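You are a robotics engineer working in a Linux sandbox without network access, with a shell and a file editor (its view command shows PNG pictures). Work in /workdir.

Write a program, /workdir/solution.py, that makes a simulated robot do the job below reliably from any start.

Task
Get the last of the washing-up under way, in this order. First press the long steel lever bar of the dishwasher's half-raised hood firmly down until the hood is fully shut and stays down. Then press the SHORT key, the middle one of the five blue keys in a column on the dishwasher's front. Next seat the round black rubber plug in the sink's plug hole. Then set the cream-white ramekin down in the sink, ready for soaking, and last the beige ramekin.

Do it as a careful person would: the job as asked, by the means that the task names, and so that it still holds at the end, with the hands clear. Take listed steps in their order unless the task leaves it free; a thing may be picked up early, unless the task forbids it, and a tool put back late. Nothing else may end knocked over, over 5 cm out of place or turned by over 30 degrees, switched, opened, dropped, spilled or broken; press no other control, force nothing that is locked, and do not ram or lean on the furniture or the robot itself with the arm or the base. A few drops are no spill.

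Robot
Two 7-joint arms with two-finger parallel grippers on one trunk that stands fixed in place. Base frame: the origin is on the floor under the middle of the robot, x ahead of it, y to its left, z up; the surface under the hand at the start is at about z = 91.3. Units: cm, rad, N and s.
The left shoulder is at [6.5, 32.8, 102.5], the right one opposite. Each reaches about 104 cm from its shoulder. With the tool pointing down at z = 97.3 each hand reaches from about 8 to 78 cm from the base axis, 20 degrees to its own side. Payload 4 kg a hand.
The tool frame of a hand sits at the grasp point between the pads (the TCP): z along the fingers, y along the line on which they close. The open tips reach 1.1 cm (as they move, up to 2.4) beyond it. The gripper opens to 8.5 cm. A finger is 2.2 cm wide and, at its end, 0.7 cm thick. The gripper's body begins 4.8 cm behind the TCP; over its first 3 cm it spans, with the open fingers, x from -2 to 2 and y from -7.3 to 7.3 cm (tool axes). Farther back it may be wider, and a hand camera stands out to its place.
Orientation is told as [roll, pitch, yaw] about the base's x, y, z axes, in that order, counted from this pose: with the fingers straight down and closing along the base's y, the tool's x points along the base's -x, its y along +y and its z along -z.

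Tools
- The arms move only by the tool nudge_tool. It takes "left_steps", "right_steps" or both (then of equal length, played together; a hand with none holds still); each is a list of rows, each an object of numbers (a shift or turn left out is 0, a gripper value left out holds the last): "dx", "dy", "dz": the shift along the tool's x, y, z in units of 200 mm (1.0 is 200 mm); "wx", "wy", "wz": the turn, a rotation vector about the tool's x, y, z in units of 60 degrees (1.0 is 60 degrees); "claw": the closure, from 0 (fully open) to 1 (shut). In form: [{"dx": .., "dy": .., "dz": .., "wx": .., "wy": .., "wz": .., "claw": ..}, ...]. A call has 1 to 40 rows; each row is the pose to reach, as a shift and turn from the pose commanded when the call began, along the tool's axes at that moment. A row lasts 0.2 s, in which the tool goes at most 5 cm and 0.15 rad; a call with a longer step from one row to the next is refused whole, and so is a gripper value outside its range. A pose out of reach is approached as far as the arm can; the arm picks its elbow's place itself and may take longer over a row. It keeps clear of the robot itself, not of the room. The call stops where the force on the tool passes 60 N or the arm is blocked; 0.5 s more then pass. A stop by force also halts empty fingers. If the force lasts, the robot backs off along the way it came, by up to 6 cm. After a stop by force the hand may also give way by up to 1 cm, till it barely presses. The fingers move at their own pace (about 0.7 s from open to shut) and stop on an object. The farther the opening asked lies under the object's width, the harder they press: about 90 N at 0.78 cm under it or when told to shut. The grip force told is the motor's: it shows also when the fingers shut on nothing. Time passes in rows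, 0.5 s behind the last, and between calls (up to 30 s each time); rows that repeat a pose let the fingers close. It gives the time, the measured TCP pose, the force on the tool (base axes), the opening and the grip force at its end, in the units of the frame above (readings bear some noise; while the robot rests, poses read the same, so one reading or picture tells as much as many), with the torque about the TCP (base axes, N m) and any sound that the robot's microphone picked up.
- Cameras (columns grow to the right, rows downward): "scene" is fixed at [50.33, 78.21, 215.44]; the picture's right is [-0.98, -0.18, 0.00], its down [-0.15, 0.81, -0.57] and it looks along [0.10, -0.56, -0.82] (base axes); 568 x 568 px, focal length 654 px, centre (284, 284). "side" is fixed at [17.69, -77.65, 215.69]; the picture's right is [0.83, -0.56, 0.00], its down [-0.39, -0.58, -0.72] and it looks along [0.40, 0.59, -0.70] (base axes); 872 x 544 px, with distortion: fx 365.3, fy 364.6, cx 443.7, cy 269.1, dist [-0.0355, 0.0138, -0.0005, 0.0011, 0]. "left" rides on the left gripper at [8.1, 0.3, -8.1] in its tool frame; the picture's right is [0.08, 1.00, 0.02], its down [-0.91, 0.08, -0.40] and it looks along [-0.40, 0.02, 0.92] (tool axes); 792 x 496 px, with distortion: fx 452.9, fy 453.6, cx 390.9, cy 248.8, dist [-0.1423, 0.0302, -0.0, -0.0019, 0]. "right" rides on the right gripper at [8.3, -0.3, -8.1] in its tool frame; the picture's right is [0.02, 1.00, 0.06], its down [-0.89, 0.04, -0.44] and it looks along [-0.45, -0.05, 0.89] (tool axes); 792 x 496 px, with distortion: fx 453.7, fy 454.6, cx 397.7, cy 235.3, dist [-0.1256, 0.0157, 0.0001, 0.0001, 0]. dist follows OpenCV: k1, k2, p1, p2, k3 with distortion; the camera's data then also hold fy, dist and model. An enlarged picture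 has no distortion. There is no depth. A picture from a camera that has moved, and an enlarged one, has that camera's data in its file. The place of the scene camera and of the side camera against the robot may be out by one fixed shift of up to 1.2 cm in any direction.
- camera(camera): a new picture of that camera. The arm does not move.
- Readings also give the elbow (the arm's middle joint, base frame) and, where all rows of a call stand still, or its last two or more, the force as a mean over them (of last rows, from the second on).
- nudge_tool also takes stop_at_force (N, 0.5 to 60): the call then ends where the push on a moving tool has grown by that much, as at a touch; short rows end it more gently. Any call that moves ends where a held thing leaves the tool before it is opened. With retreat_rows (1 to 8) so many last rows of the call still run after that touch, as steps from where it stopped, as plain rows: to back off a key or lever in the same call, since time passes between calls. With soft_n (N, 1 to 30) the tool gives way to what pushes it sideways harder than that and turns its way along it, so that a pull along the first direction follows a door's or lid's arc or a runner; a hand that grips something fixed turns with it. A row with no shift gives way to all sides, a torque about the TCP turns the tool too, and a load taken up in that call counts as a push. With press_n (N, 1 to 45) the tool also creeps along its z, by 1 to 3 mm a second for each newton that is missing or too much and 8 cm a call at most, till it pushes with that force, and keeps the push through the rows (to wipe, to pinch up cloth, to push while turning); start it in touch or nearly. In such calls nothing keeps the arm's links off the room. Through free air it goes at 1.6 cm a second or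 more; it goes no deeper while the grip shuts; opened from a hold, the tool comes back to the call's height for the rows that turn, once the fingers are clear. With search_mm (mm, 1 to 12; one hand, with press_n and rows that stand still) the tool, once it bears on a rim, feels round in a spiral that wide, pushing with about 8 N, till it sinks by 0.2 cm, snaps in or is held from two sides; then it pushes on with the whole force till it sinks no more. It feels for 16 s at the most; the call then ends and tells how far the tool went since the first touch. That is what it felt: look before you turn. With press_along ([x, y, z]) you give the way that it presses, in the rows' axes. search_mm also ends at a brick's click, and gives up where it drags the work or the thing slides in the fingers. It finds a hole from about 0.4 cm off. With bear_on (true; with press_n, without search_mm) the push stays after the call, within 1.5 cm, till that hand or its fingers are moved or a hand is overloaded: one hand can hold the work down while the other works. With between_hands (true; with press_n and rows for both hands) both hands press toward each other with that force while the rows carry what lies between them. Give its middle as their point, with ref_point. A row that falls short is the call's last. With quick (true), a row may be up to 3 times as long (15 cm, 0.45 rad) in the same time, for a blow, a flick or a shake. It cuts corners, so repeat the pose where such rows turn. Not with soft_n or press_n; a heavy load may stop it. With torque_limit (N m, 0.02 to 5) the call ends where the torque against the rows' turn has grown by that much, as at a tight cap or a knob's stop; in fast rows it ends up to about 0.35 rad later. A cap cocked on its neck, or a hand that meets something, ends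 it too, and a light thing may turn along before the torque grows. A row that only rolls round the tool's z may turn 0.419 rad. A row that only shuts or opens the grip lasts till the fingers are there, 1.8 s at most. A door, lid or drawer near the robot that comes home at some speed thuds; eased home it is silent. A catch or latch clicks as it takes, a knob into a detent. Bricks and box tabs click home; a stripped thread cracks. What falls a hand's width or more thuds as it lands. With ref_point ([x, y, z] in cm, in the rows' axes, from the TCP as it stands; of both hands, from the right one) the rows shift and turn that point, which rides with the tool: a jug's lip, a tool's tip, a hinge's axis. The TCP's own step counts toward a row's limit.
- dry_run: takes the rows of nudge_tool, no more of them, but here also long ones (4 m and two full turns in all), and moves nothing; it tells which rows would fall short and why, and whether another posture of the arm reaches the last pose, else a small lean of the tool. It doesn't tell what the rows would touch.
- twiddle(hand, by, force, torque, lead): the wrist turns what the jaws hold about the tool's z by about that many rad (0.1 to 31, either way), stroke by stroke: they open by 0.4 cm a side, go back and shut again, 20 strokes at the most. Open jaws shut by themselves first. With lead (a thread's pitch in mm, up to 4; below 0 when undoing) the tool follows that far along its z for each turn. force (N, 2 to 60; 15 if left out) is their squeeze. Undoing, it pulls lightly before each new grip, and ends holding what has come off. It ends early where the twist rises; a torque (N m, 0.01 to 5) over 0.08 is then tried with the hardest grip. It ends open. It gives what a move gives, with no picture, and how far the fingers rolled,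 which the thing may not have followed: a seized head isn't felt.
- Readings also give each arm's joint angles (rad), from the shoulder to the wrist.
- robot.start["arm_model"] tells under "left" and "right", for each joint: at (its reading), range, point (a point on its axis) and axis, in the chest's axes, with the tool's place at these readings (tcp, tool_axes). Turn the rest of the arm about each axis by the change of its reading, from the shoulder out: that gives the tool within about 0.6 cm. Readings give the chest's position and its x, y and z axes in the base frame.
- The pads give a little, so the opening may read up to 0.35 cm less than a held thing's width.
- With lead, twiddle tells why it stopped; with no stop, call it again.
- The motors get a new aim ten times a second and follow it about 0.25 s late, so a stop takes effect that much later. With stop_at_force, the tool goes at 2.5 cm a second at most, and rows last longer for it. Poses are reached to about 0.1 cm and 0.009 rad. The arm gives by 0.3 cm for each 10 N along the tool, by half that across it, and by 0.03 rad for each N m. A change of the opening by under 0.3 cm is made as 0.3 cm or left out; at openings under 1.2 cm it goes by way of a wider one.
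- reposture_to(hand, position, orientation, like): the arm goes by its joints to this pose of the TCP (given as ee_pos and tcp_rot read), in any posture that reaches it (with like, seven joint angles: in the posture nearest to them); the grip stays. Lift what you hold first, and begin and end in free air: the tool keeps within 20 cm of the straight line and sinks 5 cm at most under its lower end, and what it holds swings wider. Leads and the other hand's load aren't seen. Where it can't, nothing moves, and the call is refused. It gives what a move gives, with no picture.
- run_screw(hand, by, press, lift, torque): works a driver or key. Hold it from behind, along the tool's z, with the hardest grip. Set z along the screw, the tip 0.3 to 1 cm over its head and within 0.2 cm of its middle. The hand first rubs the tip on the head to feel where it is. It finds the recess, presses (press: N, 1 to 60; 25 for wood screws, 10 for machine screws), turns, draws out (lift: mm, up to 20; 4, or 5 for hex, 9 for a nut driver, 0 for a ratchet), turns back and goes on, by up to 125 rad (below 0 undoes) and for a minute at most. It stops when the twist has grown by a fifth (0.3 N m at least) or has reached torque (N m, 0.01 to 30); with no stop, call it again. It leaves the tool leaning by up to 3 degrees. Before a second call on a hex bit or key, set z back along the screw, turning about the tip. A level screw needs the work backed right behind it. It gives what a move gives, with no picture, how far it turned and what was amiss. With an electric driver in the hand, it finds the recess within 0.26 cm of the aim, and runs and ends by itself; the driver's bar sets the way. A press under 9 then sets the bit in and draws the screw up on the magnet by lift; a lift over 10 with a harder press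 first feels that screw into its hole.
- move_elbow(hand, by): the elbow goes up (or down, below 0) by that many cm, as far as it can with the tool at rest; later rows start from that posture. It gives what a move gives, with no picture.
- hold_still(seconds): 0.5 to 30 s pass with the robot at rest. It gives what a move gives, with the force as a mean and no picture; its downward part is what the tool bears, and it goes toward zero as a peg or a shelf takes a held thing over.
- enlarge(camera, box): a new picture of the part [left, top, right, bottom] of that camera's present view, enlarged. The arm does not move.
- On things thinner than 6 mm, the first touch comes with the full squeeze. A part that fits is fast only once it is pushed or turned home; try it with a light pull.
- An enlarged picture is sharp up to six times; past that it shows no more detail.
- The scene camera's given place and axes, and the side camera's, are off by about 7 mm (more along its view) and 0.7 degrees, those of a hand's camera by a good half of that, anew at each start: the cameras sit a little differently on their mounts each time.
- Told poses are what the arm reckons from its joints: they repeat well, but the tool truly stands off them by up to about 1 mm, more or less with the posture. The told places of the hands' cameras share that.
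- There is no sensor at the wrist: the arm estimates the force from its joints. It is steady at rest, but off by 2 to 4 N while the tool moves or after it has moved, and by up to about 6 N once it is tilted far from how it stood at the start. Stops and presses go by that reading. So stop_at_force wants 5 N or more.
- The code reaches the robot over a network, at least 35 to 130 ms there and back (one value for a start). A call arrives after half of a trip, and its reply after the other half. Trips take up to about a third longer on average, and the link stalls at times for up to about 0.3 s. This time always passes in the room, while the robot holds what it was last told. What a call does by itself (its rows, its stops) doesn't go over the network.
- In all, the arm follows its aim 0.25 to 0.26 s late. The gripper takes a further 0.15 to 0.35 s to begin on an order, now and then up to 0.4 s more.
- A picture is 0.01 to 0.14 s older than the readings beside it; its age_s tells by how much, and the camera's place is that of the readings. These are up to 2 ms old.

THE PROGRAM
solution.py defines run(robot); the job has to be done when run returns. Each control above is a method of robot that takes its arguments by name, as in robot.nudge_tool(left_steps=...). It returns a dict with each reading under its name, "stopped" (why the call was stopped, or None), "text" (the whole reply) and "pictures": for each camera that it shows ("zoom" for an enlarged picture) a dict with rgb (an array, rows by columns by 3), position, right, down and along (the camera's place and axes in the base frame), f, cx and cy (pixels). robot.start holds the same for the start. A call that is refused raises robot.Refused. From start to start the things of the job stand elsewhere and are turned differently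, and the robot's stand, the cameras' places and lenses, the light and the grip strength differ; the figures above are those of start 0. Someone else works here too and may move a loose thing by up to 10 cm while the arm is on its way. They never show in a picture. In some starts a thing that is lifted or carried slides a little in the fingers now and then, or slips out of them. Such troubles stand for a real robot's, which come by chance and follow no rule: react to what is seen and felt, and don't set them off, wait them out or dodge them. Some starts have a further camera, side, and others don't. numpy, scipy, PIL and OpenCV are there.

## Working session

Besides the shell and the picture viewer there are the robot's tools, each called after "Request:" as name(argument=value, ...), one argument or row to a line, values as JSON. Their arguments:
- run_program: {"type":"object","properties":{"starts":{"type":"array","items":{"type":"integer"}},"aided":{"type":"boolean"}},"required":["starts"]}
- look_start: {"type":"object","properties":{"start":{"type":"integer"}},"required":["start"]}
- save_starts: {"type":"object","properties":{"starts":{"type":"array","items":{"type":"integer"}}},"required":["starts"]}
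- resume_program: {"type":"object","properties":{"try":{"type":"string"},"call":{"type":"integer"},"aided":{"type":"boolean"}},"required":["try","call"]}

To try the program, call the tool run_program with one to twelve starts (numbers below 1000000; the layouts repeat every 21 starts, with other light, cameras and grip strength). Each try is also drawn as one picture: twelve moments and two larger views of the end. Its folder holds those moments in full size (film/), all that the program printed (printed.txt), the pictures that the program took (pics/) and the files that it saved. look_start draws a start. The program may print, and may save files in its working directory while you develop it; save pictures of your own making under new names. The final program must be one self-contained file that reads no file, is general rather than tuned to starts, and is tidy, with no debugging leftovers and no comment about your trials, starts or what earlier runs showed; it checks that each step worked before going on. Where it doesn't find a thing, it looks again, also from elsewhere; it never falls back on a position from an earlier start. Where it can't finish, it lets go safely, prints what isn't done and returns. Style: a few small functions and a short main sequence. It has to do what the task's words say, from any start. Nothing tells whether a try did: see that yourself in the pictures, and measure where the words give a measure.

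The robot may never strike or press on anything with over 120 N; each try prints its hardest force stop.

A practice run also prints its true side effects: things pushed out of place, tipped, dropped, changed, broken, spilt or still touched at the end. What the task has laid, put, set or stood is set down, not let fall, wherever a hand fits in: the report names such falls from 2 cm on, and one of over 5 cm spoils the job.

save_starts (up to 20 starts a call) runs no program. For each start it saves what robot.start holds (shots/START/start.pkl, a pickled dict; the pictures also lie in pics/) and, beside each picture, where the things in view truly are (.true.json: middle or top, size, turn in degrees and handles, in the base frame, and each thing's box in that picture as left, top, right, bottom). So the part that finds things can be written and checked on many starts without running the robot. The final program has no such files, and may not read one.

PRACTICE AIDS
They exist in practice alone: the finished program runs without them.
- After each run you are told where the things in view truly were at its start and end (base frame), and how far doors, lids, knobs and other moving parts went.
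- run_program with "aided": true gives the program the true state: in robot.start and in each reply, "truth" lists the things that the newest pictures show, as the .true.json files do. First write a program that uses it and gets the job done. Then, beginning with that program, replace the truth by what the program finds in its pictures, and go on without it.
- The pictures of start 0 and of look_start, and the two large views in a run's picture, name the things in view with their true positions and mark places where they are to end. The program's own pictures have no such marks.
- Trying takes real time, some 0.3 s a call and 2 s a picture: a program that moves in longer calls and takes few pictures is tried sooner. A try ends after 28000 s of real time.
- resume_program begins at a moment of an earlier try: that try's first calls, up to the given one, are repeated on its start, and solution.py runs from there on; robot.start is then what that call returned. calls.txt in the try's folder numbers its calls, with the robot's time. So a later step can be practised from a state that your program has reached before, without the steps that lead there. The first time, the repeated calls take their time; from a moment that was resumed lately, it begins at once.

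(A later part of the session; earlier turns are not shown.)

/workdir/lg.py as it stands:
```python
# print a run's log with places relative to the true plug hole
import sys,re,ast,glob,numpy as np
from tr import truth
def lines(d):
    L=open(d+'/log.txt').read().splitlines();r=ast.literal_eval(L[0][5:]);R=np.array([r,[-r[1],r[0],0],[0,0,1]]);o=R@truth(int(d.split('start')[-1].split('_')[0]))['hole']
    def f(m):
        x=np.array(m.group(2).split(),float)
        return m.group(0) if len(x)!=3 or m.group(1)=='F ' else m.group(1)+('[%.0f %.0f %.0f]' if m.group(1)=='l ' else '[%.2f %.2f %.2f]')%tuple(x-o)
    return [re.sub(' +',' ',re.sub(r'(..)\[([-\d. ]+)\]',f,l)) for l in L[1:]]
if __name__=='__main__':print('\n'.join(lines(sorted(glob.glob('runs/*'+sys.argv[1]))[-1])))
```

Request:
run_program(
  starts=[1000,1001,1002,1003,1006,1008,1009,1012,1014,1016,1018,1019],
)

```text
start 1000: the program ran to its end; ended at 380 s after 215 calls; force stops 0; side effects: none; picture: runs/012_start1000/film.png
truly, at the start (base frame, cm): hood handle middle [91.6, 16.2, 152.3], turned to 30.0 degrees (shut 0.0, open 60.0); short wash key middle [59.0, 11.3, 69.3], slid to -0.0 (shut 0.0, open 0.2); sink plug middle [52.4, -91.2, 93.0], turned 80.0 degrees; plug hole top [54.0, -49.3, 62.6], turned -141.0 degrees; ramekin middle [22.3, -54.5, 93.1], turned -129.0 degrees; sink top [54.0, -49.3, 62.6], turned -141.0 degrees; ramekin middle [30.3, -64.9, 93.1], turned -137.0 degrees; microfibre cloth middle [37.0, -31.7, 92.4], its own corners [[37.8, -19.8, 90.5], [37.3, -20.6, 92.2], [48.6, -33.0, 89.9], [47.6, -31.9, 88.5]], 46% lying open; microfibre cloth middle [48.5, -23.3, 92.2], its own corners [[46.0, -13.1, 91.7], [46.9, -14.3, 93.9], [57.7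, -26.7, 90.5], [56.4, -23.1, 87.9]], 48% lying open; scouring sponge middle [58.7, -14.5, 93.8]; overflow pipe middle [5.4, -62.2, 102.6], turned 156.0 degrees
truly, at the end (base frame, cm): hood handle middle [95.4, 11.4, 126.3], turned to -0.0 degrees (shut 0.0, open 60.0); short wash key middle [59.0, 11.3, 69.3], slid to -0.0 (shut 0.0, open 0.2); sink plug middle [54.1, -49.3, 64.1], turned 137.0 degrees; plug hole top [54.0, -49.3, 62.6], turned -141.0 degrees; ramekin middle [41.9, -53.5, 64.2], turned -120.0 degrees; sink top [54.0, -49.3, 62.6], turned -141.0 degrees; ramekin middle [50.9, -61.6, 64.2], turned -130.0 degrees; drain key middle [59.0, 11.3, 74.5], slid to -0.0 (shut 0.0, open 0.2); long wash key middle [59.0, 11.3, 71.9], slid to -0.0 (shut 0.0, open 0.2); rinse key middle [59.0, 11.3, 66.7], slid to -0.0 (shut 0.0, open 0.2); power key middle [59.0, 11.3, 63.9], slid to -0.0 (shut 0.0, open 0.2); microfibre cloth middle [37.0, -31.7, 92.4], its own corners [[37.8, -19.8, 90.5], [37.3, -20.6, 92.2], [48.6, -33.0, 89.9], [47.6, -31.9, 88.5]], 46% lying open; chrysanthemum head middle [70.7, 51.7, 67.0], turned -149.0 degrees; overflow pipe middle [5.4, -62.2, 102.6], turned 156.0 degrees; lid middle [14.0, -75.6, 104.7], turned -138.0 degrees; stain powder tub middle [14.0, -75.6, 98.5], turned -138.0 degrees
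truly, parts that move: hood handle turns from 0 (shut) to 60 (open) degrees: 30 at the start, -0 to 30 on the way, -0 at the end; short wash key slides from 0 (shut) to 2 (open) mm: -0 at the start, -0 to 1.3 on the way, -0 at the end; drain key slides from 0 (shut) to 2 (open) mm: -0 at the start, -0 to -0 on the way, -0 at the end; long wash key slides from 0 (shut) to 2 (open) mm: -0 at the start, -0 to -0 on the way, -0 at the end; rinse key slides from 0 (shut) to 2 (open) mm: -0 at the start, -0 to -0 on the way, -0 at the end; power key slides from 0 (shut) to 2 (open) mm: -0 at the start, -0 to -0 on the way, -0 at the end; right slide block turns from -2 (shut) to 62 (open) degrees: 30 at the start, -0 to 30 on the way, -0 at the end; dishwasher hood slides from 0 (shut) to 495 (open) mm: 243.8 at the start, 0.3 to 243.8 on the way, 0.3 at the end

start 1001: the program ran to its end; ended at 323 s after 180 calls; force stops 0; side effects: none; picture: runs/012_start1001/film.png
truly, at the start (base frame, cm): hood handle middle [93.4, 28.8, 151.4], turned to 30.0 degrees (shut 0.0, open 60.0); short wash key middle [61.2, 21.6, 68.4], slid to -0.0 (shut 0.0, open 0.2); sink plug middle [57.6, -76.6, 92.0], turned -89.0 degrees; plug hole top [60.4, -39.2, 61.7], turned -137.0 degrees; ramekin middle [32.1, -50.0, 92.1], turned -136.0 degrees; sink top [60.4, -39.2, 61.7], turned -137.0 degrees; ramekin middle [39.8, -58.6, 92.1], turned -141.0 degrees; microfibre cloth middle [42.2, -22.8, 91.5], its own corners [[42.2, -10.8, 89.5], [41.7, -11.6, 91.2], [53.9, -23.3, 88.9], [52.8, -22.3, 87.5]], 46% lying open; microfibre cloth middle [53.1, -13.6, 91.3], its own corners [[49.9, -3.6, 90.7], [50.9, -4.7, 93.0], [62.5, -16.4, 89.6], [60.9, -12.8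, 87.0]], 48% lying open; tumbler middle [11.2, -54.2, 95.9], turned 126.0 degrees; scouring sponge middle [62.7, -4.1, 92.9]; mug middle [23.4, -72.4, 96.0], turned -44.0 degrees
truly, at the end (base frame, cm): hood handle middle [97.5, 24.3, 125.3], turned to -0.0 degrees (shut 0.0, open 60.0); short wash key middle [61.2, 21.6, 68.4], slid to -0.0 (shut 0.0, open 0.2); sink plug middle [60.1, -39.2, 63.1], turned -19.0 degrees; plug hole top [60.4, -39.2, 61.7], turned -137.0 degrees; ramekin middle [48.6, -44.2, 63.2], turned -129.0 degrees; sink top [60.4, -39.2, 61.7], turned -137.0 degrees; ramekin middle [58.2, -51.6, 63.2], turned -134.0 degrees; drain key middle [61.2, 21.6, 73.6], slid to -0.0 (shut 0.0, open 0.2); long wash key middle [61.2, 21.6, 71.0], slid to -0.0 (shut 0.0, open 0.2); rinse key middle [61.2, 21.6, 65.8], slid to -0.0 (shut 0.0, open 0.2); power key middle [61.2, 21.6, 63.0], slid to -0.0 (shut 0.0, open 0.2); microfibre cloth middle [42.2, -22.8, 91.5], its own corners [[42.2, -10.8, 89.5], [41.7, -11.6, 91.2], [53.9, -23.3, 88.9], [52.8, -22.3, 87.5]], 46% lying open; chrysanthemum head middle [72.7, 63.4, 65.9], turned -144.0 degrees; wilted leaves middle [65.2, 68.9, 64.9], turned -145.0 degrees; tumbler middle [11.2, -54.2, 95.9], turned 126.0 degrees; mug middle [23.4, -72.4, 96.0], turned -44.0 degrees
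truly, parts that move: hood handle turns from 0 (shut) to 60 (open) degrees: 30 at the start, -0 to 30 on the way, -0 at the end; short wash key slides from 0 (shut) to 2 (open) mm: -0 at the start, -0 to 2 on the way, -0 at the end; drain key slides from 0 (shut) to 2 (open) mm: -0 at the start, -0 to -0 on the way, -0 at the end; long wash key slides from 0 (shut) to 2 (open) mm: -0 at the start, -0 to -0 on the way, -0 at the end; rinse key slides from 0 (shut) to 2 (open) mm: -0 at the start, -0 to -0 on the way, -0 at the end; power key slides from 0 (shut) to 2 (open) mm: -0 at the start, -0 to -0 on the way, -0 at the end; right slide block turns from -2 (shut) to 62 (open) degrees: 30 at the start, -0 to 30 on the way, -0 at the end; dishwasher hood slides from 0 (shut) to 495 (open) mm: 194.2 at the start, 0.3 to 194.2 on the way, 0.3 at the end

start 1002: the program ran to its end; ended at 328 s after 177 calls; force stops 0; side effects: none; picture: runs/012_start1002/film.png
truly, at the start (base frame, cm): hood handle middle [94.6, 47.5, 152.4], turned to 30.0 degrees (shut 0.0, open 60.0); short wash key middle [63.6, 36.4, 69.4], slid to -0.0 (shut 0.0, open 0.2); sink plug middle [61.6, -53.3, 93.1], turned 132.0 degrees; plug hole top [70.3, -24.0, 62.7], turned -130.0 degrees; ramekin middle [35.1, -30.4, 93.1], turned 15.0 degrees; sink top [70.3, -24.0, 62.7], turned -130.0 degrees; ramekin middle [50.5, -44.3, 93.1], turned -130.0 degrees; microfibre cloth middle [50.2, -10.0, 92.5], its own corners [[48.7, 1.8, 90.5], [48.4, 1.0, 92.3], [61.9, -9.1, 90.0], [60.6, -8.2, 88.5]], 46% lying open; lid middle [40.1, -66.6, 120.4], turned -20.0 degrees; machine detergent can middle [40.1, -66.6, 106.8], turned -20.0 degrees; scouring sponge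 middle [68.2, 11.1, 93.9]
truly, at the end (base frame, cm): hood handle middle [99.2, 43.6, 126.3], turned to -0.0 degrees (shut 0.0, open 60.0); short wash key middle [63.6, 36.4, 69.4], slid to -0.0 (shut 0.0, open 0.2); sink plug middle [70.4, -24.1, 64.2], turned -170.0 degrees; plug hole top [70.3, -24.0, 62.7], turned -130.0 degrees; ramekin middle [59.5, -30.7, 64.2], turned 22.0 degrees; sink top [70.3, -24.0, 62.7], turned -130.0 degrees; ramekin middle [71.2, -35.4, 64.2], turned -124.0 degrees; drain key middle [63.6, 36.4, 74.6], slid to -0.0 (shut 0.0, open 0.2); long wash key middle [63.6, 36.4, 72.0], slid to -0.0 (shut 0.0, open 0.2); rinse key middle [63.6, 36.4, 66.8], slid to -0.0 (shut 0.0, open 0.2); power key middle [63.6, 36.4, 64.0], slid to -0.0 (shut 0.0, open 0.2); microfibre cloth middle [50.2, -10.0, 92.5], its own corners [[48.7, 1.8, 90.5], [48.4, 1.0, 92.3], [61.9, -9.1, 90.0], [60.6, -8.2, 88.5]], 46% lying open; lid middle [40.1, -66.6, 120.4], turned -20.0 degrees; machine detergent can middle [40.1, -66.6, 106.8], turned -20.0 degrees; spray tap spout middle [83.8, -43.3, 127.8], turned to 0.0 degrees (shut 0.0, open 60.0); microfibre cloth middle [59.9, 0.4, 92.3], its own corners [[55.5, 10.0, 91.7], [56.6, 9.0, 94.0], [69.5, -1.1, 90.6], [67.6, 2.2, 88.0]], 48% lying open
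truly, parts that move: hood handle turns from 0 (shut) to 60 (open) degrees: 30 at the start, -0 to 30 on the way, -0 at the end; short wash key slides from 0 (shut) to 2 (open) mm: -0 at the start, -0 to 2 on the way, -0 at the end; drain key slides from 0 (shut) to 2 (open) mm: -0 at the start, -0 to -0 on the way, -0 at the end; long wash key slides from 0 (shut) to 2 (open) mm: -0 at the start, -0 to -0 on the way, -0 at the end; rinse key slides from 0 (shut) to 2 (open) mm: -0 at the start, -0 to -0 on the way, -0 at the end; power key slides from 0 (shut) to 2 (open) mm: -0 at the start, -0 to -0 on the way, -0 at the end; right slide block turns from -2 (shut) to 62 (open) degrees: 30 at the start, -0 to 30 on the way, -0 at the end; dishwasher hood slides from 0 (shut) to 495 (open) mm: 141.7 at the start, 0.3 to 141.7 on the way, 0.3 at the end

start 1003: the program ran to its end; ended at 315 s after 177 calls; force stops 0; side effects: none; picture: runs/012_start1003/film.png
truly, at the start (base frame, cm): hood handle middle [98.9, 32.4, 152.9], turned to 30.0 degrees (shut 0.0, open 60.0); short wash key middle [67.0, 24.1, 70.0], slid to -0.0 (shut 0.0, open 0.2); sink plug middle [55.1, -62.9, 93.6], turned -58.0 degrees; plug hole top [68.4, -36.7, 63.3], turned -135.0 degrees; ramekin middle [36.2, -43.7, 93.7], turned -121.0 degrees; sink top [68.4, -36.7, 63.3], turned -135.0 degrees; ramekin middle [44.9, -53.1, 93.7], turned -136.0 degrees; microfibre cloth middle [49.7, -21.0, 93.0], its own corners [[49.2, -9.1, 91.1], [48.8, -9.9, 92.8], [61.3, -21.1, 90.5], [60.2, -20.1, 89.1]], 46% lying open; microfibre cloth middle [60.2, -11.5, 92.8], its own corners [[56.7, -1.5, 92.3], [57.7, -2.6, 94.6], [69.7, -13.9, 91.1], [68.0, -10.4,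 88.5]], 48% lying open
truly, at the end (base frame, cm): hood handle middle [103.2, 28.0, 126.9], turned to -0.0 degrees (shut 0.0, open 60.0); short wash key middle [67.0, 24.1, 70.0], slid to -0.0 (shut 0.0, open 0.2); sink plug middle [68.6, -36.8, 64.8], turned 0.0 degrees; plug hole top [68.4, -36.7, 63.3], turned -135.0 degrees; ramekin middle [56.8, -42.2, 64.8], turned -113.0 degrees; sink top [68.4, -36.7, 63.3], turned -135.0 degrees; ramekin middle [65.4, -48.0, 64.8], turned -129.0 degrees; drain key middle [67.0, 24.1, 75.2], slid to -0.0 (shut 0.0, open 0.2); long wash key middle [67.0, 24.1, 72.6], slid to -0.0 (shut 0.0, open 0.2); rinse key middle [67.0, 24.1, 67.4], slid to -0.0 (shut 0.0, open 0.2); chrysanthemum head middle [73.6, 59.7, 67.4], turned -143.0 degrees; power key middle [67.0, 24.1, 64.6], slid to -0.0 (shut 0.0, open 0.2); wilted leaves middle [66.3, 66.1, 66.4], turned -144.0 degrees; microfibre cloth middle [49.7, -21.0, 93.0], its own corners [[49.2, -9.1, 91.1], [48.8, -9.9, 92.8], [61.3, -21.1, 90.5], [60.2, -20.1, 89.1]], 46% lying open; wilted flower middle [80.1, 62.7, 66.7], turned -144.0 degrees; crumpled paper towel middle [70.9, 71.6, 68.7], turned -143.0 degrees
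truly, parts that move: hood handle turns from 0 (shut) to 60 (open) degrees: 30 at the start, -0 to 30 on the way, -0 at the end; short wash key slides from 0 (shut) to 2 (open) mm: -0 at the start, -0 to 1.5 on the way, -0 at the end; drain key slides from 0 (shut) to 2 (open) mm: -0 at the start, -0 to -0 on the way, -0 at the end; long wash key slides from 0 (shut) to 2 (open) mm: -0 at the start, -0 to -0 on the way, -0 at the end; rinse key slides from 0 (shut) to 2 (open) mm: -0 at the start, -0 to -0 on the way, -0 at the end; power key slides from 0 (shut) to 2 (open) mm: -0 at the start, -0 to -0 on the way, -0 at the end; right slide block turns from -2 (shut) to 62 (open) degrees: 30 at the start, -0 to 30 on the way, -0 at the end; dishwasher hood slides from 0 (shut) to 495 (open) mm: 243.8 at the start, 0.3 to 243.8 on the way, 0.3 at the end

start 1006: the program ran to its end; ended at 318 s after 220 calls; force stops 0; side effects: none; picture: runs/012_start1006/film.png
truly, at the start (base frame, cm): hood handle middle [91.3, 37.3, 151.4], turned to 30.0 degrees (shut 0.0, open 60.0); short wash key middle [59.9, 27.1, 68.4], slid to -0.0 (shut 0.0, open 0.2); sink plug middle [74.0, -68.7, 92.1], turned 148.0 degrees; plug hole top [65.0, -33.5, 61.7], turned -132.0 degrees; ramekin middle [29.7, -38.0, 92.1], turned -161.0 degrees; sink top [65.0, -33.5, 61.7], turned -132.0 degrees; ramekin middle [53.3, -60.7, 92.1], turned 149.0 degrees; microfibre cloth middle [45.3, -19.0, 91.5], its own corners [[44.2, -7.1, 89.6], [43.8, -7.9, 91.3], [57.0, -18.4, 89.0], [55.8, -17.5, 87.5]], 46% lying open; microfibre cloth middle [55.3, -8.8, 91.3], its own corners [[51.1, 0.9, 90.8], [52.2, -0.2, 93.0], [64.9, -10.6, 89.6], [63.0, -7.3, 87.0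]], 48% lying open; tumbler middle [42.4, -70.6, 95.9], turned -41.0 degrees
truly, at the end (base frame, cm): hood handle middle [95.8, 33.2, 125.4], turned to -0.0 degrees (shut 0.0, open 60.0); short wash key middle [59.9, 27.1, 68.4], slid to -0.0 (shut 0.0, open 0.2); sink plug middle [79.8, -68.3, 92.1], turned 148.0 degrees; plug hole top [65.0, -33.5, 61.7], turned -132.0 degrees; ramekin middle [29.7, -38.0, 92.1], turned -161.0 degrees; sink top [65.0, -33.5, 61.7], turned -132.0 degrees; ramekin middle [53.3, -60.7, 92.1], turned 149.0 degrees; tap lever middle [80.3, -63.2, 97.6], turned to 0.0 degrees (shut 0.0, open 40.0); drain key middle [59.9, 27.1, 73.6], slid to -0.0 (shut 0.0, open 0.2); long wash key middle [59.9, 27.1, 71.0], slid to -0.0 (shut 0.0, open 0.2); rinse key middle [59.9, 27.1, 65.8], slid to -0.0 (shut 0.0, open 0.2); stopcock stop tap middle [68.1, -74.9, 118.3], turned to 85.0 degrees (shut 0.0, open 85.0); power key middle [59.9, 27.1, 63.0], slid to -0.0 (shut 0.0, open 0.2); soap pump middle [62.1, -85.0, 110.8], slid to -0.0 (shut 0.0, open 1.3); tumbler middle [42.4, -70.6, 95.9], turned -41.0 degrees; spray tap spout middle [78.0, -53.2, 126.8], turned to 0.0 degrees (shut 0.0, open 60.0)
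truly, parts that move: hood handle turns from 0 (shut) to 60 (open) degrees: 30 at the start, -0 to 30 on the way, -0 at the end; short wash key slides from 0 (shut) to 2 (open) mm: -0 at the start, -0 to 1.3 on the way, -0 at the end; drain key slides from 0 (shut) to 2 (open) mm: -0 at the start, -0 to -0 on the way, -0 at the end; long wash key slides from 0 (shut) to 2 (open) mm: -0 at the start, -0 to -0 on the way, -0 at the end; rinse key slides from 0 (shut) to 2 (open) mm: -0 at the start, -0 to -0 on the way, -0 at the end; power key slides from 0 (shut) to 2 (open) mm: -0 at the start, -0 to -0 on the way, -0 at the end; right slide block turns from -2 (shut) to 62 (open) degrees: 30 at the start, -0 to 30 on the way, -0 at the end; dishwasher hood slides from 0 (shut) to 495 (open) mm: 140.7 at the start, 0.3 to 140.7 on the way, 0.3 at the end
Stopped: the plug could not be set in its place. Not done: seat the plug; set the cream-white ramekin in the sink; set the beige ramekin in the sink; check the sink.

start 1008: the program ran to its end; ended at 352 s after 196 calls; force stops 0; side effects: none; picture: runs/012_start1008/film.png
truly, at the start (base frame, cm): hood handle middle [102.4, 37.0, 152.0], turned to 30.0 degrees (shut 0.0, open 60.0); short wash key middle [70.7, 28.1, 69.1], slid to -0.0 (shut 0.0, open 0.2); sink plug middle [75.7, -73.0, 92.7], turned 41.0 degrees; plug hole top [73.2, -32.7, 62.4], turned -134.0 degrees; ramekin middle [40.9, -40.4, 92.8], turned -138.0 degrees; sink top [73.2, -32.7, 62.4], turned -134.0 degrees; ramekin middle [51.0, -50.5, 92.8], turned -152.0 degrees; microfibre cloth middle [54.2, -17.3, 92.2], its own corners [[53.5, -5.4, 90.2], [53.1, -6.2, 91.9], [65.8, -17.2, 89.6], [64.7,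 -16.2, 88.2]], 46% lying open; cutlery basket middle [42.6, -71.1, 98.2], turned -107.0 degrees; microfibre cloth middle [64.5, -7.6, 91.9], its own corners [[60.8, 2.3, 91.4], [61.8, 1.2, 93.7], [74.1, -9.8, 90.2], [72.3, -6.3, 87.6]], 48% lying open
truly, at the end (base frame, cm): hood handle middle [106.8, 32.8, 126.0], turned to -0.0 degrees (shut 0.0, open 60.0); short wash key middle [70.7, 28.1, 69.1], slid to -0.0 (shut 0.0, open 0.2); sink plug middle [73.2, -32.7, 63.9], turned 101.0 degrees; plug hole top [73.2, -32.7, 62.4], turned -134.0 degrees; ramekin middle [63.2, -37.2, 63.9], turned -71.0 degrees; sink top [73.2, -32.7, 62.4], turned -134.0 degrees; ramekin middle [73.3, -43.8, 63.9], turned -139.0 degrees; drain key middle [70.7, 28.1, 74.3], slid to -0.0 (shut 0.0, open 0.2); long wash key middle [70.7, 28.1, 71.7], slid to -0.0 (shut 0.0, open 0.2); rinse key middle [70.7, 28.1, 66.5], slid to -0.0 (shut 0.0, open 0.2); power key middle [70.7, 28.1, 63.7], slid to -0.0 (shut 0.0, open 0.2); microfibre cloth middle [54.2, -17.3, 92.2], its own corners [[53.5, -5.4, 90.2], [53.1, -6.2, 91.9], [65.8, -17.2, 89.6], [64.7, -16.2, 88.2]], 46% lying open; cutlery basket middle [42.6, -71.1, 98.2], turned -107.0 degrees; spray tap spout middle [85.4, -52.8, 127.5], turned to 0.0 degrees (shut 0.0, open 60.0); microfibre cloth middle [64.5, -7.6, 91.9], its own corners [[60.8, 2.3, 91.4], [61.8, 1.2, 93.7], [74.1, -9.8, 90.2], [72.3, -6.3, 87.6]], 48% lying open; stopcock stop tap middle [74.6, -74.2, 119.0], turned to 85.0 degrees (shut 0.0, open 85.0)
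truly, parts that move: hood handle turns from 0 (shut) to 60 (open) degrees: 30 at the start, -0 to 30 on the way, -0 at the end; short wash key slides from 0 (shut) to 2 (open) mm: -0 at the start, -0 to 1.4 on the way, -0 at the end; drain key slides from 0 (shut) to 2 (open) mm: -0 at the start, -0 to -0 on the way, -0 at the end; long wash key slides from 0 (shut) to 2 (open) mm: -0 at the start, -0 to -0 on the way, -0 at the end; rinse key slides from 0 (shut) to 2 (open) mm: -0 at the start, -0 to -0 on the way, -0 at the end; power key slides from 0 (shut) to 2 (open) mm: -0 at the start, -0 to -0 on the way, -0 at the end; bin lid turns from 0 (shut) to 93 (open) degrees: 4.3 at the start, 4.3 to 4.3 on the way, 4.3 at the end; right slide block turns from -2 (shut) to 62 (open) degrees: 30 at the start, -0 to 30 on the way, -0 at the end

start 1009: the program ran to its end; ended at 365 s after 200 calls; force stops 0; side effects: none; picture: runs/012_start1009/film.png
truly, at the start (base frame, cm): hood handle middle [84.3, 41.5, 151.4], turned to 30.0 degrees (shut 0.0, open 60.0); short wash key middle [53.2, 30.4, 68.5], slid to -0.0 (shut 0.0, open 0.2); sink plug middle [67.6, -70.0, 92.1], turned -106.0 degrees; plug hole top [60.0, -30.0, 61.8], turned -130.0 degrees; ramekin middle [34.9, -45.8, 92.2], turned -113.0 degrees; sink top [60.0, -30.0, 61.8], turned -130.0 degrees; ramekin middle [45.5, -54.6, 92.2], turned -130.0 degrees; microfibre cloth middle [39.9, -16.0, 91.6], its own corners [[38.4, -4.2, 89.6], [38.1, -5.0, 91.3], [51.6, -15.1, 89.0], [50.4, -14.2, 87.6]], 46% lying open; microfibre cloth middle [49.6, -5.5, 91.4], its own corners [[45.2, 4.0, 90.8], [46.3, 3.0, 93.1], [59.3, -7.1, 89.7], [57.3, -3.8, 87.0]], 48%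 lying open; cutlery basket middle [26.5, -66.6, 97.6], turned -10.0 degrees; deep insert pan middle [76.1, 28.2, 108.3], turned -130.0 degrees; scouring sponge middle [57.9, 5.1, 93.0]; spray tap spout middle [73.6, -49.3, 126.9], turned to 0.0 degrees (shut 0.0, open 60.0); drain key middle [53.2, 30.4, 73.7], slid to -0.0 (shut 0.0, open 0.2); long wash key middle [53.2, 30.4, 71.1], slid to -0.0 (shut 0.0, open 0.2)
truly, at the end (base frame, cm): hood handle middle [88.9, 37.6, 125.4], turned to -0.0 degrees (shut 0.0, open 60.0); short wash key middle [53.2, 30.4, 68.5], slid to -0.0 (shut 0.0, open 0.2); sink plug middle [60.1, -29.9, 63.2], turned -48.0 degrees; plug hole top [60.0, -30.0, 61.8], turned -130.0 degrees; ramekin middle [49.0, -36.5, 63.3], turned -105.0 degrees; sink top [60.0, -30.0, 61.8], turned -130.0 degrees; ramekin middle [57.9, -41.3, 63.3], turned -123.0 degrees; drain key middle [53.2, 30.4, 73.7], slid to -0.0 (shut 0.0, open 0.2); long wash key middle [53.2, 30.4, 71.1], slid to -0.0 (shut 0.0, open 0.2); rinse key middle [53.2, 30.4, 65.9], slid to -0.0 (shut 0.0, open 0.2); power key middle [53.2, 30.4, 63.1], slid to -0.0 (shut 0.0, open 0.2); microfibre cloth middle [39.9, -16.0, 91.6], its own corners [[38.4, -4.2, 89.6], [38.1, -5.0, 91.3], [51.6, -15.1, 89.0], [50.4, -14.2, 87.6]], 46% lying open; cutlery basket middle [26.5, -66.6, 97.6], turned -10.0 degrees; spray tap spout middle [73.6, -49.3, 126.9], turned to 0.0 degrees (shut 0.0, open 60.0); chrysanthemum head middle [52.9, 83.7, 65.6], turned -101.0 degrees; microfibre cloth middle [49.6, -5.5, 91.4], its own corners [[45.2, 4.0, 90.8], [46.3, 3.0, 93.1], [59.3, -7.1, 89.7], [57.3, -3.8, 87.0]], 48% lying open
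truly, parts that move: hood handle turns from 0 (shut) to 60 (open) degrees: 30 at the start, -0 to 30 on the way, -0 at the end; short wash key slides from 0 (shut) to 2 (open) mm: -0 at the start, -0 to 2 on the way, -0 at the end; spray tap spout turns from 0 (shut) to 60 (open) degrees: 0 at the start, 0 to 0 on the way, 0 at the end; drain key slides from 0 (shut) to 2 (open) mm: -0 at the start, -0 to -0 on the way, -0 at the end; long wash key slides from 0 (shut) to 2 (open) mm: -0 at the start, -0 to -0 on the way, -0 at the end; rinse key slides from 0 (shut) to 2 (open) mm: -0 at the start, -0 to -0 on the way, -0 at the end; power key slides from 0 (shut) to 2 (open) mm: -0 at the start, -0 to -0 on the way, -0 at the end; bin lid turns from 0 (shut) to 93 (open) degrees: 36.5 at the start, 36.5 to 36.5 on the way, 36.5 at the end

start 1012: the program ran to its end; ended at 353 s after 197 calls; force stops 0; side effects: none; picture: runs/012_start1012/film.png
truly, at the start (base frame, cm): hood handle middle [94.1, 35.8, 151.4], turned to 30.0 degrees (shut 0.0, open 60.0); short wash key middle [62.4, 26.6, 68.4], slid to -0.0 (shut 0.0, open 0.2); sink plug middle [74.6, -63.4, 92.1], turned -22.0 degrees; plug hole top [65.4, -34.1, 61.8], turned -134.0 degrees; ramekin middle [43.8, -52.6, 92.2], turned -134.0 degrees; sink top [65.4, -34.1, 61.8], turned -134.0 degrees; ramekin middle [53.2, -61.5, 92.2], turned -134.0 degrees; microfibre cloth middle [46.2, -18.9, 91.5], its own corners [[45.5, -7.0, 89.6], [45.1, -7.8, 91.3], [57.9, -18.7, 89.0], [56.8, -17.7, 87.6]], 46% lying open; funnel middle [19.3, -55.6, 97.8], turned 127.0 degrees; overflow pipe middle [33.4, -66.5, 101.7], turned -166.0 degrees; microfibre cloth middle [56.5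, -9.1, 91.3], its own corners [[52.7, 0.8, 90.8], [53.8, -0.3, 93.1], [66.1, -11.2, 89.6], [64.3, -7.8, 87.0]], 48% lying open
truly, at the end (base frame, cm): hood handle middle [98.5, 31.6, 125.4], turned to -0.0 degrees (shut 0.0, open 60.0); short wash key middle [62.4, 26.6, 68.4], slid to -0.0 (shut 0.0, open 0.2); sink plug middle [65.5, -34.1, 63.2], turned 31.0 degrees; plug hole top [65.4, -34.1, 61.8], turned -134.0 degrees; ramekin middle [61.1, -44.1, 63.3], turned -126.0 degrees; sink top [65.4, -34.1, 61.8], turned -134.0 degrees; ramekin middle [75.2, -38.2, 63.3], turned -50.0 degrees; drain key middle [62.4, 26.6, 73.6], slid to -0.0 (shut 0.0, open 0.2); long wash key middle [62.4, 26.6, 71.0], slid to -0.0 (shut 0.0, open 0.2); rinse key middle [62.4, 26.6, 65.9], slid to -0.0 (shut 0.0, open 0.2); power key middle [62.4, 26.6, 63.1], slid to -0.0 (shut 0.0, open 0.2); microfibre cloth middle [46.2, -18.9, 91.5], its own corners [[45.5, -7.0, 89.6], [45.1, -7.8, 91.3], [57.9, -18.7, 89.0], [56.8, -17.7, 87.6]], 46% lying open; overflow pipe middle [33.4, -66.5, 101.7], turned -166.0 degrees; chrysanthemum head middle [68.6, 68.3, 66.1], turned -141.0 degrees; funnel middle [19.3, -55.6, 97.8], turned 127.0 degrees; wilted flower middle [75.2, 71.2, 65.2], turned -141.0 degrees
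truly, parts that move: hood handle turns from 0 (shut) to 60 (open) degrees: 30 at the start, -0 to 30 on the way, -0 at the end; short wash key slides from 0 (shut) to 2 (open) mm: -0 at the start, -0 to 2 on the way, -0 at the end; drain key slides from 0 (shut) to 2 (open) mm: -0 at the start, -0 to -0 on the way, -0 at the end; long wash key slides from 0 (shut) to 2 (open) mm: -0 at the start, -0 to -0 on the way, -0 at the end; rinse key slides from 0 (shut) to 2 (open) mm: -0 at the start, -0 to -0 on the way, -0 at the end; power key slides from 0 (shut) to 2 (open) mm: -0 at the start, -0 to -0 on the way, -0 at the end; right slide block turns from -2 (shut) to 62 (open) degrees: 30 at the start, -0 to 30 on the way, -0 at the end; dishwasher hood slides from 0 (shut) to 495 (open) mm: 243.8 at the start, 0.3 to 243.8 on the way, 0.3 at the end

start 1014: the program ran to its end; ended at 326 s after 181 calls; force stops 0; side effects: none; picture: runs/012_start1014/film.png
truly, at the start (base frame, cm): hood handle middle [96.3, 43.1, 152.4], turned to 30.0 degrees (shut 0.0, open 60.0); short wash key middle [65.2, 32.3, 69.4], slid to -0.0 (shut 0.0, open 0.2); sink plug middle [64.1, -58.6, 93.1], turned -130.0 degrees; plug hole top [71.5, -28.2, 62.7], turned -131.0 degrees; ramekin middle [44.3, -42.0, 93.1], turned -124.0 degrees; sink top [71.5, -28.2, 62.7], turned -131.0 degrees; ramekin middle [73.4, -66.5, 93.1], turned -145.0 degrees; microfibre cloth middle [51.5, -14.1, 92.5], its own corners [[50.1, -2.2, 90.6], [49.8, -3.0, 92.3], [63.2, -13.2, 90.0], [62.0, -12.3, 88.5]], 46% lying open; microfibre cloth middle [61.3, -3.7, 92.3], its own corners [[56.9, 5.9, 91.7], [58.0, 4.9, 94.0], [70.9, -5.3, 90.6], [69.0, -2.0, 88.0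]], 48% lying open
truly, at the end (base frame, cm): hood handle middle [100.9, 39.2, 126.4], turned to -0.0 degrees (shut 0.0, open 60.0); short wash key middle [65.2, 32.3, 69.4], slid to -0.0 (shut 0.0, open 0.2); sink plug middle [71.5, -28.1, 64.2], turned -77.0 degrees; plug hole top [71.5, -28.2, 62.7], turned -131.0 degrees; ramekin middle [63.2, -34.4, 64.2], turned -86.0 degrees; sink top [71.5, -28.2, 62.7], turned -131.0 degrees; ramekin middle [76.4, -37.5, 64.2], turned -124.0 degrees; drain key middle [65.2, 32.3, 74.6], slid to -0.0 (shut 0.0, open 0.2); long wash key middle [65.2, 32.3, 72.0], slid to -0.0 (shut 0.0, open 0.2); rinse key middle [65.2, 32.3, 66.8], slid to -0.0 (shut 0.0, open 0.2); power key middle [65.2, 32.3, 64.0], slid to -0.0 (shut 0.0, open 0.2); microfibre cloth middle [51.5, -14.1, 92.5], its own corners [[50.1, -2.2, 90.6], [49.8, -3.0, 92.3], [63.2, -13.2, 90.0], [62.0, -12.3, 88.5]], 46% lying open; chrysanthemum head middle [67.7, 74.8, 67.1], turned -138.0 degrees; wilted leaves middle [59.9, 80.5, 66.0], turned -138.0 degrees; wilted flower middle [74.1, 78.0, 66.2], turned -138.0 degrees; spray tap spout middle [84.9, -47.6, 127.8], turned to 0.0 degrees (shut 0.0, open 60.0)
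truly, parts that move: hood handle turns from 0 (shut) to 60 (open) degrees: 30 at the start, -0 to 30 on the way, -0 at the end; short wash key slides from 0 (shut) to 2 (open) mm: -0 at the start, -0 to 2 on the way, -0 at the end; drain key slides from 0 (shut) to 2 (open) mm: -0 at the start, -0 to -0 on the way, -0 at the end; long wash key slides from 0 (shut) to 2 (open) mm: -0 at the start, -0 to -0 on the way, -0 at the end; rinse key slides from 0 (shut) to 2 (open) mm: -0 at the start, -0 to -0 on the way, -0 at the end; power key slides from 0 (shut) to 2 (open) mm: -0 at the start, -0 to -0 on the way, -0 at the end; right slide block turns from -2 (shut) to 62 (open) degrees: 30 at the start, -0 to 30 on the way, -0 at the end; dishwasher hood slides from 0 (shut) to 495 (open) mm: 243.8 at the start, 0.3 to 243.8 on the way, 0.3 at the end

start 1016: the program ran to its end; ended at 349 s after 195 calls; force stops 0; side effects: none; picture: runs/012_start1016/film.png
truly, at the start (base frame, cm): hood handle middle [100.1, 18.9, 151.1], turned to 30.0 degrees (shut 0.0, open 60.0); short wash key middle [67.6, 13.7, 68.1], slid to -0.0 (shut 0.0, open 0.2); sink plug middle [57.5, -83.5, 91.8], turned -78.0 degrees; plug hole top [63.1, -46.9, 61.4], turned -141.0 degrees; ramekin middle [26.9, -46.6, 91.8], turned 49.0 degrees; sink top [63.1, -46.9, 61.4], turned -141.0 degrees; ramekin middle [45.8, -70.3, 91.8], turned -70.0 degrees; microfibre cloth middle [46.0, -29.5, 91.2], its own corners [[46.7, -17.6, 89.2], [46.2, -18.3, 91.0], [57.6, -30.7, 88.7], [56.5, -29.6, 87.2]], 46% lying open; microfibre cloth middle [57.4, -21.0, 91.0], its own corners [[54.8, -10.8, 90.4], [55.7, -12.0, 92.7], [66.6, -24.3, 89.3], [65.2, -20.7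, 86.7]], 48% lying open; overflow pipe middle [23.5, -63.5, 101.4], turned -88.0 degrees; scouring sponge middle [67.5, -12.1, 92.6]
truly, at the end (base frame, cm): hood handle middle [104.0, 14.2, 125.0], turned to -0.0 degrees (shut 0.0, open 60.0); short wash key middle [67.6, 13.7, 68.1], slid to -0.0 (shut 0.0, open 0.2); sink plug middle [63.1, -47.0, 62.9], turned -20.0 degrees; plug hole top [63.1, -46.9, 61.4], turned -141.0 degrees; ramekin middle [51.2, -51.4, 62.9], turned 55.0 degrees; sink top [63.1, -46.9, 61.4], turned -141.0 degrees; ramekin middle [61.7, -58.0, 62.9], turned -67.0 degrees; drain key middle [67.6, 13.7, 73.3], slid to -0.0 (shut 0.0, open 0.2); long wash key middle [67.6, 13.7, 70.7], slid to -0.0 (shut 0.0, open 0.2); overflow pipe middle [23.5, -63.5, 101.4], turned -88.0 degrees; rinse key middle [67.6, 13.7, 65.5], slid to -0.0 (shut 0.0, open 0.2); power key middle [67.6, 13.7, 62.7], slid to -0.0 (shut 0.0, open 0.2); microfibre cloth middle [46.0, -29.5, 91.2], its own corners [[46.7, -17.6, 89.2], [46.2, -18.3, 91.0], [57.6, -30.7, 88.7], [56.5, -29.6, 87.2]], 46% lying open; chrysanthemum head middle [78.9, 54.3, 65.8], turned -148.0 degrees; mug middle [31.6, -81.3, 95.8], turned -70.0 degrees; spray tap spout middle [72.9, -68.4, 126.5], turned to 0.0 degrees (shut 0.0, open 60.0)
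truly, parts that move: hood handle turns from 0 (shut) to 60 (open) degrees: 30 at the start, -0 to 30 on the way, -0 at the end; short wash key slides from 0 (shut) to 2 (open) mm: -0 at the start, -0 to 2 on the way, -0 at the end; drain key slides from 0 (shut) to 2 (open) mm: -0 at the start, -0 to -0 on the way, -0 at the end; long wash key slides from 0 (shut) to 2 (open) mm: -0 at the start, -0 to -0 on the way, -0 at the end; rinse key slides from 0 (shut) to 2 (open) mm: -0 at the start, -0 to -0 on the way, -0 at the end; power key slides from 0 (shut) to 2 (open) mm: -0 at the start, -0 to -0 on the way, -0 at the end; right slide block turns from -2 (shut) to 62 (open) degrees: 30 at the start, -0 to 30 on the way, -0 at the end; dishwasher hood slides from 0 (shut) to 495 (open) mm: 140.7 at the start, 0.3 to 140.7 on the way, 0.3 at the end

start 1018: the program ran to its end; ended at 319 s after 206 calls; force stops 0; side effects: none; picture: runs/012_start1018/film.png
truly, at the start (base frame, cm): hood handle middle [92.3, 41.6, 151.6], turned to 30.0 degrees (shut 0.0, open 60.0); short wash key middle [60.9, 31.5, 68.6], slid to -0.0 (shut 0.0, open 0.2); sink plug middle [80.6, -60.0, 92.2], turned -3.0 degrees; plug hole top [65.7, -29.1, 61.9], turned -132.0 degrees; ramekin middle [42.3, -46.0, 92.3], turned -134.0 degrees; sink top [65.7, -29.1, 61.9], turned -132.0 degrees; ramekin middle [51.4, -54.2, 92.3], turned -132.0 degrees; microfibre cloth middle [46.1, -14.5, 91.7], its own corners [[45.0, -2.6, 89.7], [44.6, -3.4, 91.4], [57.8, -13.9, 89.2], [56.6, -13.0, 87.7]], 46% lying open; lid middle [17.8, -56.0, 103.9], turned -59.0 degrees; stain powder tub middle [17.8, -56.0, 97.8], turned -59.0 degrees; microfibre cloth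 middle [56.1, -4.4, 91.5], its own corners [[52.0, 5.3, 90.9], [53.1, 4.3, 93.2], [65.7, -6.2, 89.8], [63.8, -2.9, 87.2]], 48% lying open; scouring sponge middle [64.8, 6.0, 93.1]
truly, at the end (base frame, cm): hood handle middle [96.8, 37.5, 125.5], turned to -0.0 degrees (shut 0.0, open 60.0); short wash key middle [60.9, 31.5, 68.6], slid to -0.0 (shut 0.0, open 0.2); sink plug middle [80.6, -60.0, 92.2], turned -3.0 degrees; ramekin middle [42.3, -46.0, 92.3], turned -134.0 degrees; ramekin middle [51.4, -54.2, 92.3], turned -132.0 degrees; tap lever middle [80.9, -58.9, 97.7], turned to 0.0 degrees (shut 0.0, open 40.0); drain key middle [60.9, 31.5, 73.8], slid to -0.0 (shut 0.0, open 0.2); long wash key middle [60.9, 31.5, 71.2], slid to -0.0 (shut 0.0, open 0.2); rinse key middle [60.9, 31.5, 66.0], slid to -0.0 (shut 0.0, open 0.2); power key middle [60.9, 31.5, 63.2], slid to -0.0 (shut 0.0, open 0.2); stopcock stop tap middle [68.7, -70.5, 118.5], turned to 85.0 degrees (shut 0.0, open 85.0); soap pump middle [62.6, -80.6, 111.0], slid to -0.0 (shut 0.0, open 1.3); spray tap spout middle [78.7, -48.8, 127.0], turned to 0.0 degrees (shut 0.0, open 60.0); washing-up liquid bottle middle [101.0, -29.1, 102.6], turned -150.0 degrees; lid middle [101.0, -29.1, 113.9], turned -150.0 degrees
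truly, parts that move: hood handle turns from 0 (shut) to 60 (open) degrees: 30 at the start, -0 to 30 on the way, -0 at the end; short wash key slides from 0 (shut) to 2 (open) mm: -0 at the start, -0 to 2 on the way, -0 at the end; drain key slides from 0 (shut) to 2 (open) mm: -0 at the start, -0 to -0 on the way, -0 at the end; long wash key slides from 0 (shut) to 2 (open) mm: -0 at the start, -0 to -0 on the way, -0 at the end; rinse key slides from 0 (shut) to 2 (open) mm: -0 at the start, -0 to -0 on the way, -0 at the end; power key slides from 0 (shut) to 2 (open) mm: -0 at the start, -0 to -0 on the way, -0 at the end; right slide block turns from -2 (shut) to 62 (open) degrees: 30 at the start, -0 to 30 on the way, -0 at the end; dishwasher hood slides from 0 (shut) to 495 (open) mm: 243.8 at the start, 0.3 to 243.8 on the way, 0.3 at the end
Stopped: the plug could not be set in its place. Not done: seat the plug; set the cream-white ramekin in the sink; set the beige ramekin in the sink; check the sink.

start 1019: the program ran to its end; ended at 346 s after 201 calls; force stops 0; side effects: none; picture: runs/012_start1019/film.png
truly, at the start (base frame, cm): hood handle middle [93.7, 44.8, 151.7], turned to 30.0 degrees (shut 0.0, open 60.0); short wash key middle [62.9, 32.9, 68.8], slid to -0.0 (shut 0.0, open 0.2); sink plug middle [85.5, -53.6, 92.4], turned -139.0 degrees; plug hole top [71.2, -27.3, 62.1], turned -129.0 degrees; ramekin middle [45.8, -43.0, 92.5], turned 49.0 degrees; sink top [71.2, -27.3, 62.1], turned -129.0 degrees; ramekin middle [56.3, -51.6, 92.5], turned -135.0 degrees; cutlery basket middle [29.0, -54.2, 97.9], turned -133.0 degrees; microfibre cloth middle [50.8, -13.8, 91.9], its own corners [[49.0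, -2.1, 89.9], [48.7, -2.9, 91.6], [62.4, -12.6, 89.3], [61.2, -11.8, 87.9]], 46% lying open; mug middle [44.5, -68.5, 96.4], turned 26.0 degrees; microfibre cloth middle [60.2, -3.2, 91.6], its own corners [[55.5, 6.3, 91.1], [56.7, 5.3, 93.4], [69.9, -4.5, 89.9], [67.8, -1.2, 87.3]], 48% lying open; scouring sponge middle [68.2, 7.7, 93.3]
truly, at the end (base frame, cm): hood handle middle [98.4, 41.0, 125.7], turned to -0.0 degrees (shut 0.0, open 60.0); short wash key middle [62.9, 32.9, 68.8], slid to -0.0 (shut 0.0, open 0.2); sink plug middle [71.4, -27.3, 63.5], turned -80.0 degrees; plug hole top [71.2, -27.3, 62.1], turned -129.0 degrees; ramekin middle [68.0, -37.7, 63.6], turned 57.0 degrees; sink top [71.2, -27.3, 62.1], turned -129.0 degrees; ramekin middle [81.5, -30.6, 63.6], turned -102.0 degrees; drain key middle [62.9, 32.9, 74.0], slid to -0.0 (shut 0.0, open 0.2); long wash key middle [62.9, 32.9, 71.4], slid to -0.0 (shut 0.0, open 0.2); rinse key middle [62.9, 32.9, 66.2], slid to -0.0 (shut 0.0, open 0.2); power key middle [62.9, 32.9, 63.4], slid to -0.0 (shut 0.0, open 0.2); microfibre cloth middle [50.8, -13.8, 91.9], its own corners [[49.0, -2.1, 89.9], [48.7, -2.9, 91.6], [62.4, -12.6, 89.3], [61.2, -11.8, 87.9]], 46% lying open; chrysanthemum head middle [65.5, 74.9, 66.5], turned -136.0 degrees; cutlery basket middle [29.0, -54.2, 97.9], turned -133.0 degrees; spray tap spout middle [85.2, -46.3, 127.2], turned to 0.0 degrees (shut 0.0, open 60.0); wilted flower middle [71.8, 78.5, 65.5], turned -136.0 degrees
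truly, parts that move: hood handle turns from 0 (shut) to 60 (open) degrees: 30 at the start, -0 to 30 on the way, -0 at the end; short wash key slides from 0 (shut) to 2 (open) mm: -0 at the start, -0 to 1.1 on the way, -0 at the end; drain key slides from 0 (shut) to 2 (open) mm: -0 at the start, -0 to -0 on the way, -0 at the end; long wash key slides from 0 (shut) to 2 (open) mm: -0 at the start, -0 to -0 on the way, -0 at the end; rinse key slides from 0 (shut) to 2 (open) mm: -0 at the start, -0 to -0 on the way, -0 at the end; power key slides from 0 (shut) to 2 (open) mm: -0 at the start, -0 to -0 on the way, -0 at the end; right slide block turns from -2 (shut) to 62 (open) degrees: 30 at the start, -0 to 30 on the way, -0 at the end; dishwasher hood slides from 0 (shut) to 495 (open) mm: 243.8 at the start, 0.3 to 243.8 on the way, 0.3 at the end
```

```bash
cd /workdir && python3 sm.py 012
```

```text
012_start1000 thud@41 reach@42l reach@43l reach@44l reach@45l reach@46l reach@47l reach@48l reach@49l reach@50l **press_bar_downFAIL reach@63l click, click@76 n2 search P(.86 @31.5,-27.1 t58) P(.90 @25.1,-22.0 t32) P(.87 @0.1,0.2 t25) C(.88 @-15.4,-28.0 t0) C(.80 @-4.3,-11.9 t0) B(.91 @-2.3,-28.3 t7) B(.89 @7.7,-9.9 t20) END ['0.05 0.29'] 3 
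012_start1001 click@56 n2 search P(.93 @25.6,-27.3 t32) P(.86 @-0.1,-0.1 t25) C(.89 @-11.0,-27.8 t0) C(.80 @-4.1,-11.9 t0) B(.89 @0.6,-28.2 t9) B(.88 @7.7,-9.9 t20) END ['-0.14 -0.10'] 3 
012_start1002 STOP@41l thud@41 STOP@42l click@56 n3 P(.75 @12.1,-28.1 t25) P(.88 @0.1,-0.0 t25) C(.82 @-22.8,-27.5 t0) C(.79 @-4.0,-11.9 t0) B(.90 @-2.0,-28.4 t12) B(.85 @8.1,-8.1 t25) END ['0.11 0.08'] 3 
012_start1003 thud@41 click, click@56 n3 P(.79 @9.3,-28.0 t24) P(.91 @0.3,0.2 t25) C(.89 @-17.4,-27.8 t0) C(.81 @-4.3,-12.2 t0) B(.91 @-4.8,-28.3 t10) B(.88 @6.1,-10.2 t20) END ['0.25 0.17'] 3 
012_start1006 click, click@56 n1 search search P(.69 @34.0,-16.3 t76) **takeFAIL P(.67 @34.1,-16.3 t76) **takeFAIL P(.68 @34.1,-16.3 t76) **takeFAIL P(.68 @34.0,-16.3 t76) **takeFAIL P(.70 @34.1,-16.3 t76) **takeFAIL P(.68 @34.0,-16.3 t76) **takeFAIL P(.69 @34.1,-16.3 t76) **takeFAIL P(.69 @34.1,-16.3 t76) **takeFAIL P(.68 @34.1,-16.3 t76) **takeFAIL P(.68 @34.1,-16.3 t76) **takeFAIL END ['34.23 -16.21'] 1 Stopped: the plug could not be set in its place. Not done: seat the plug; set the cream-white ramekin in the sink; set the beige ramekin in the sink; check the sink.
012_start1008 STOP@42l click, click@56 n2 search P(.94 @29.9,-27.3 t58) P(.90 @24.9,-22.0 t32) P(.86 @-0.1,0.1 t25) C(.87 @-17.7,-28.0 t2) C(.80 @-4.2,-10.1 t0) B(.89 @-3.3,-28.3 t15) B(.84 @8.0,-7.9 t25) END ['-0.09 0.13'] 3 
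012_start1009 thud@41 click@56 n2 search P(.90 @31.5,-25.7 t58) P(.86 @24.9,-22.1 t32) P(.89 @0.1,0.2 t25) C(.90 @-8.8,-28.2 t0) C(.80 @-4.3,-12.1 t0) B(.89 @5.0,-28.3 t12) B(.89 @5.8,-10.1 t20) END ['0.01 0.18'] 3 
012_start1012 click@56 n2 search P(.68 @26.6,-14.7 t76) F 1. 16. 5.@118 F-0. 8. 4.@121 P(.87 @25.2,-20.7 t32) P(.91 @0.1,0.1 t25) C(.88 @-2.7,-28.3 t9) C(.87 @3.9,-10.2 t15) B(.89 @7.6,-28.3 t19) B(.87 @10.1,3.8 t30) END ['0.14 0.14'] 3 
012_start1014 STOP@42l click@56 n2 search P(.73 @14.1,-27.8 t30) P(.89 @-0.1,0.3 t25) C(.90 @-11.5,-28.1 t6) C(.84 @-2.5,-9.9 t5) B(.88 @26.4,-27.5 t32) B(.88 @9.8,-3.7 t30) END ['-0.29 0.46'] 3 
012_start1016 thud@41 click@56 n1 search search P(.93 @24.8,-27.4 t32) P(.87 @0.0,-0.1 t25) C(.83 @-23.0,-27.8 t0) C(.81 @-3.9,-11.8 t0) B(.90 @7.3,-28.2 t21) B(.87 @7.7,-8.0 t25) END ['0.12 0.09'] 3 
012_start1018 STOP@42l click@56 n2 search P(.58 @31.9,-13.1 t76) **takeFAIL P(.57 @31.9,-13.1 t76) **takeFAIL P(.56 @31.9,-13.1 t76) **takeFAIL P(.60 @31.9,-13.2 t76) **takeFAIL P(.57 @31.9,-13.1 t76) **takeFAIL P(.56 @31.9,-13.1 t76) **takeFAIL P(.58 @31.9,-13.1 t76) **takeFAIL P(.59 @31.9,-13.1 t76) **takeFAIL P(.59 @31.9,-13.1 t76) **takeFAIL P(.56 @31.9,-13.1 t76) **takeFAIL END ['31.64 -13.24'] 1 Stopped: the plug could not be set in its place. Not done: seat the plug; set the cream-white ramekin in the sink; set the beige ramekin in the sink; check the sink.
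012_start1019 thud@41 click, click@56 n2 search P(.67 @27.4,-11.9 t76) P(.91 @25.3,-22.3 t32) P(.89 @0.3,0.0 t25) C(.86 @-10.1,-28.2 t8) C(.88 @4.0,-10.3 t15) B(.89 @2.4,-28.5 t20) B(.87 @10.3,3.6 t30) END ['0.26 0.12'] 3 
```

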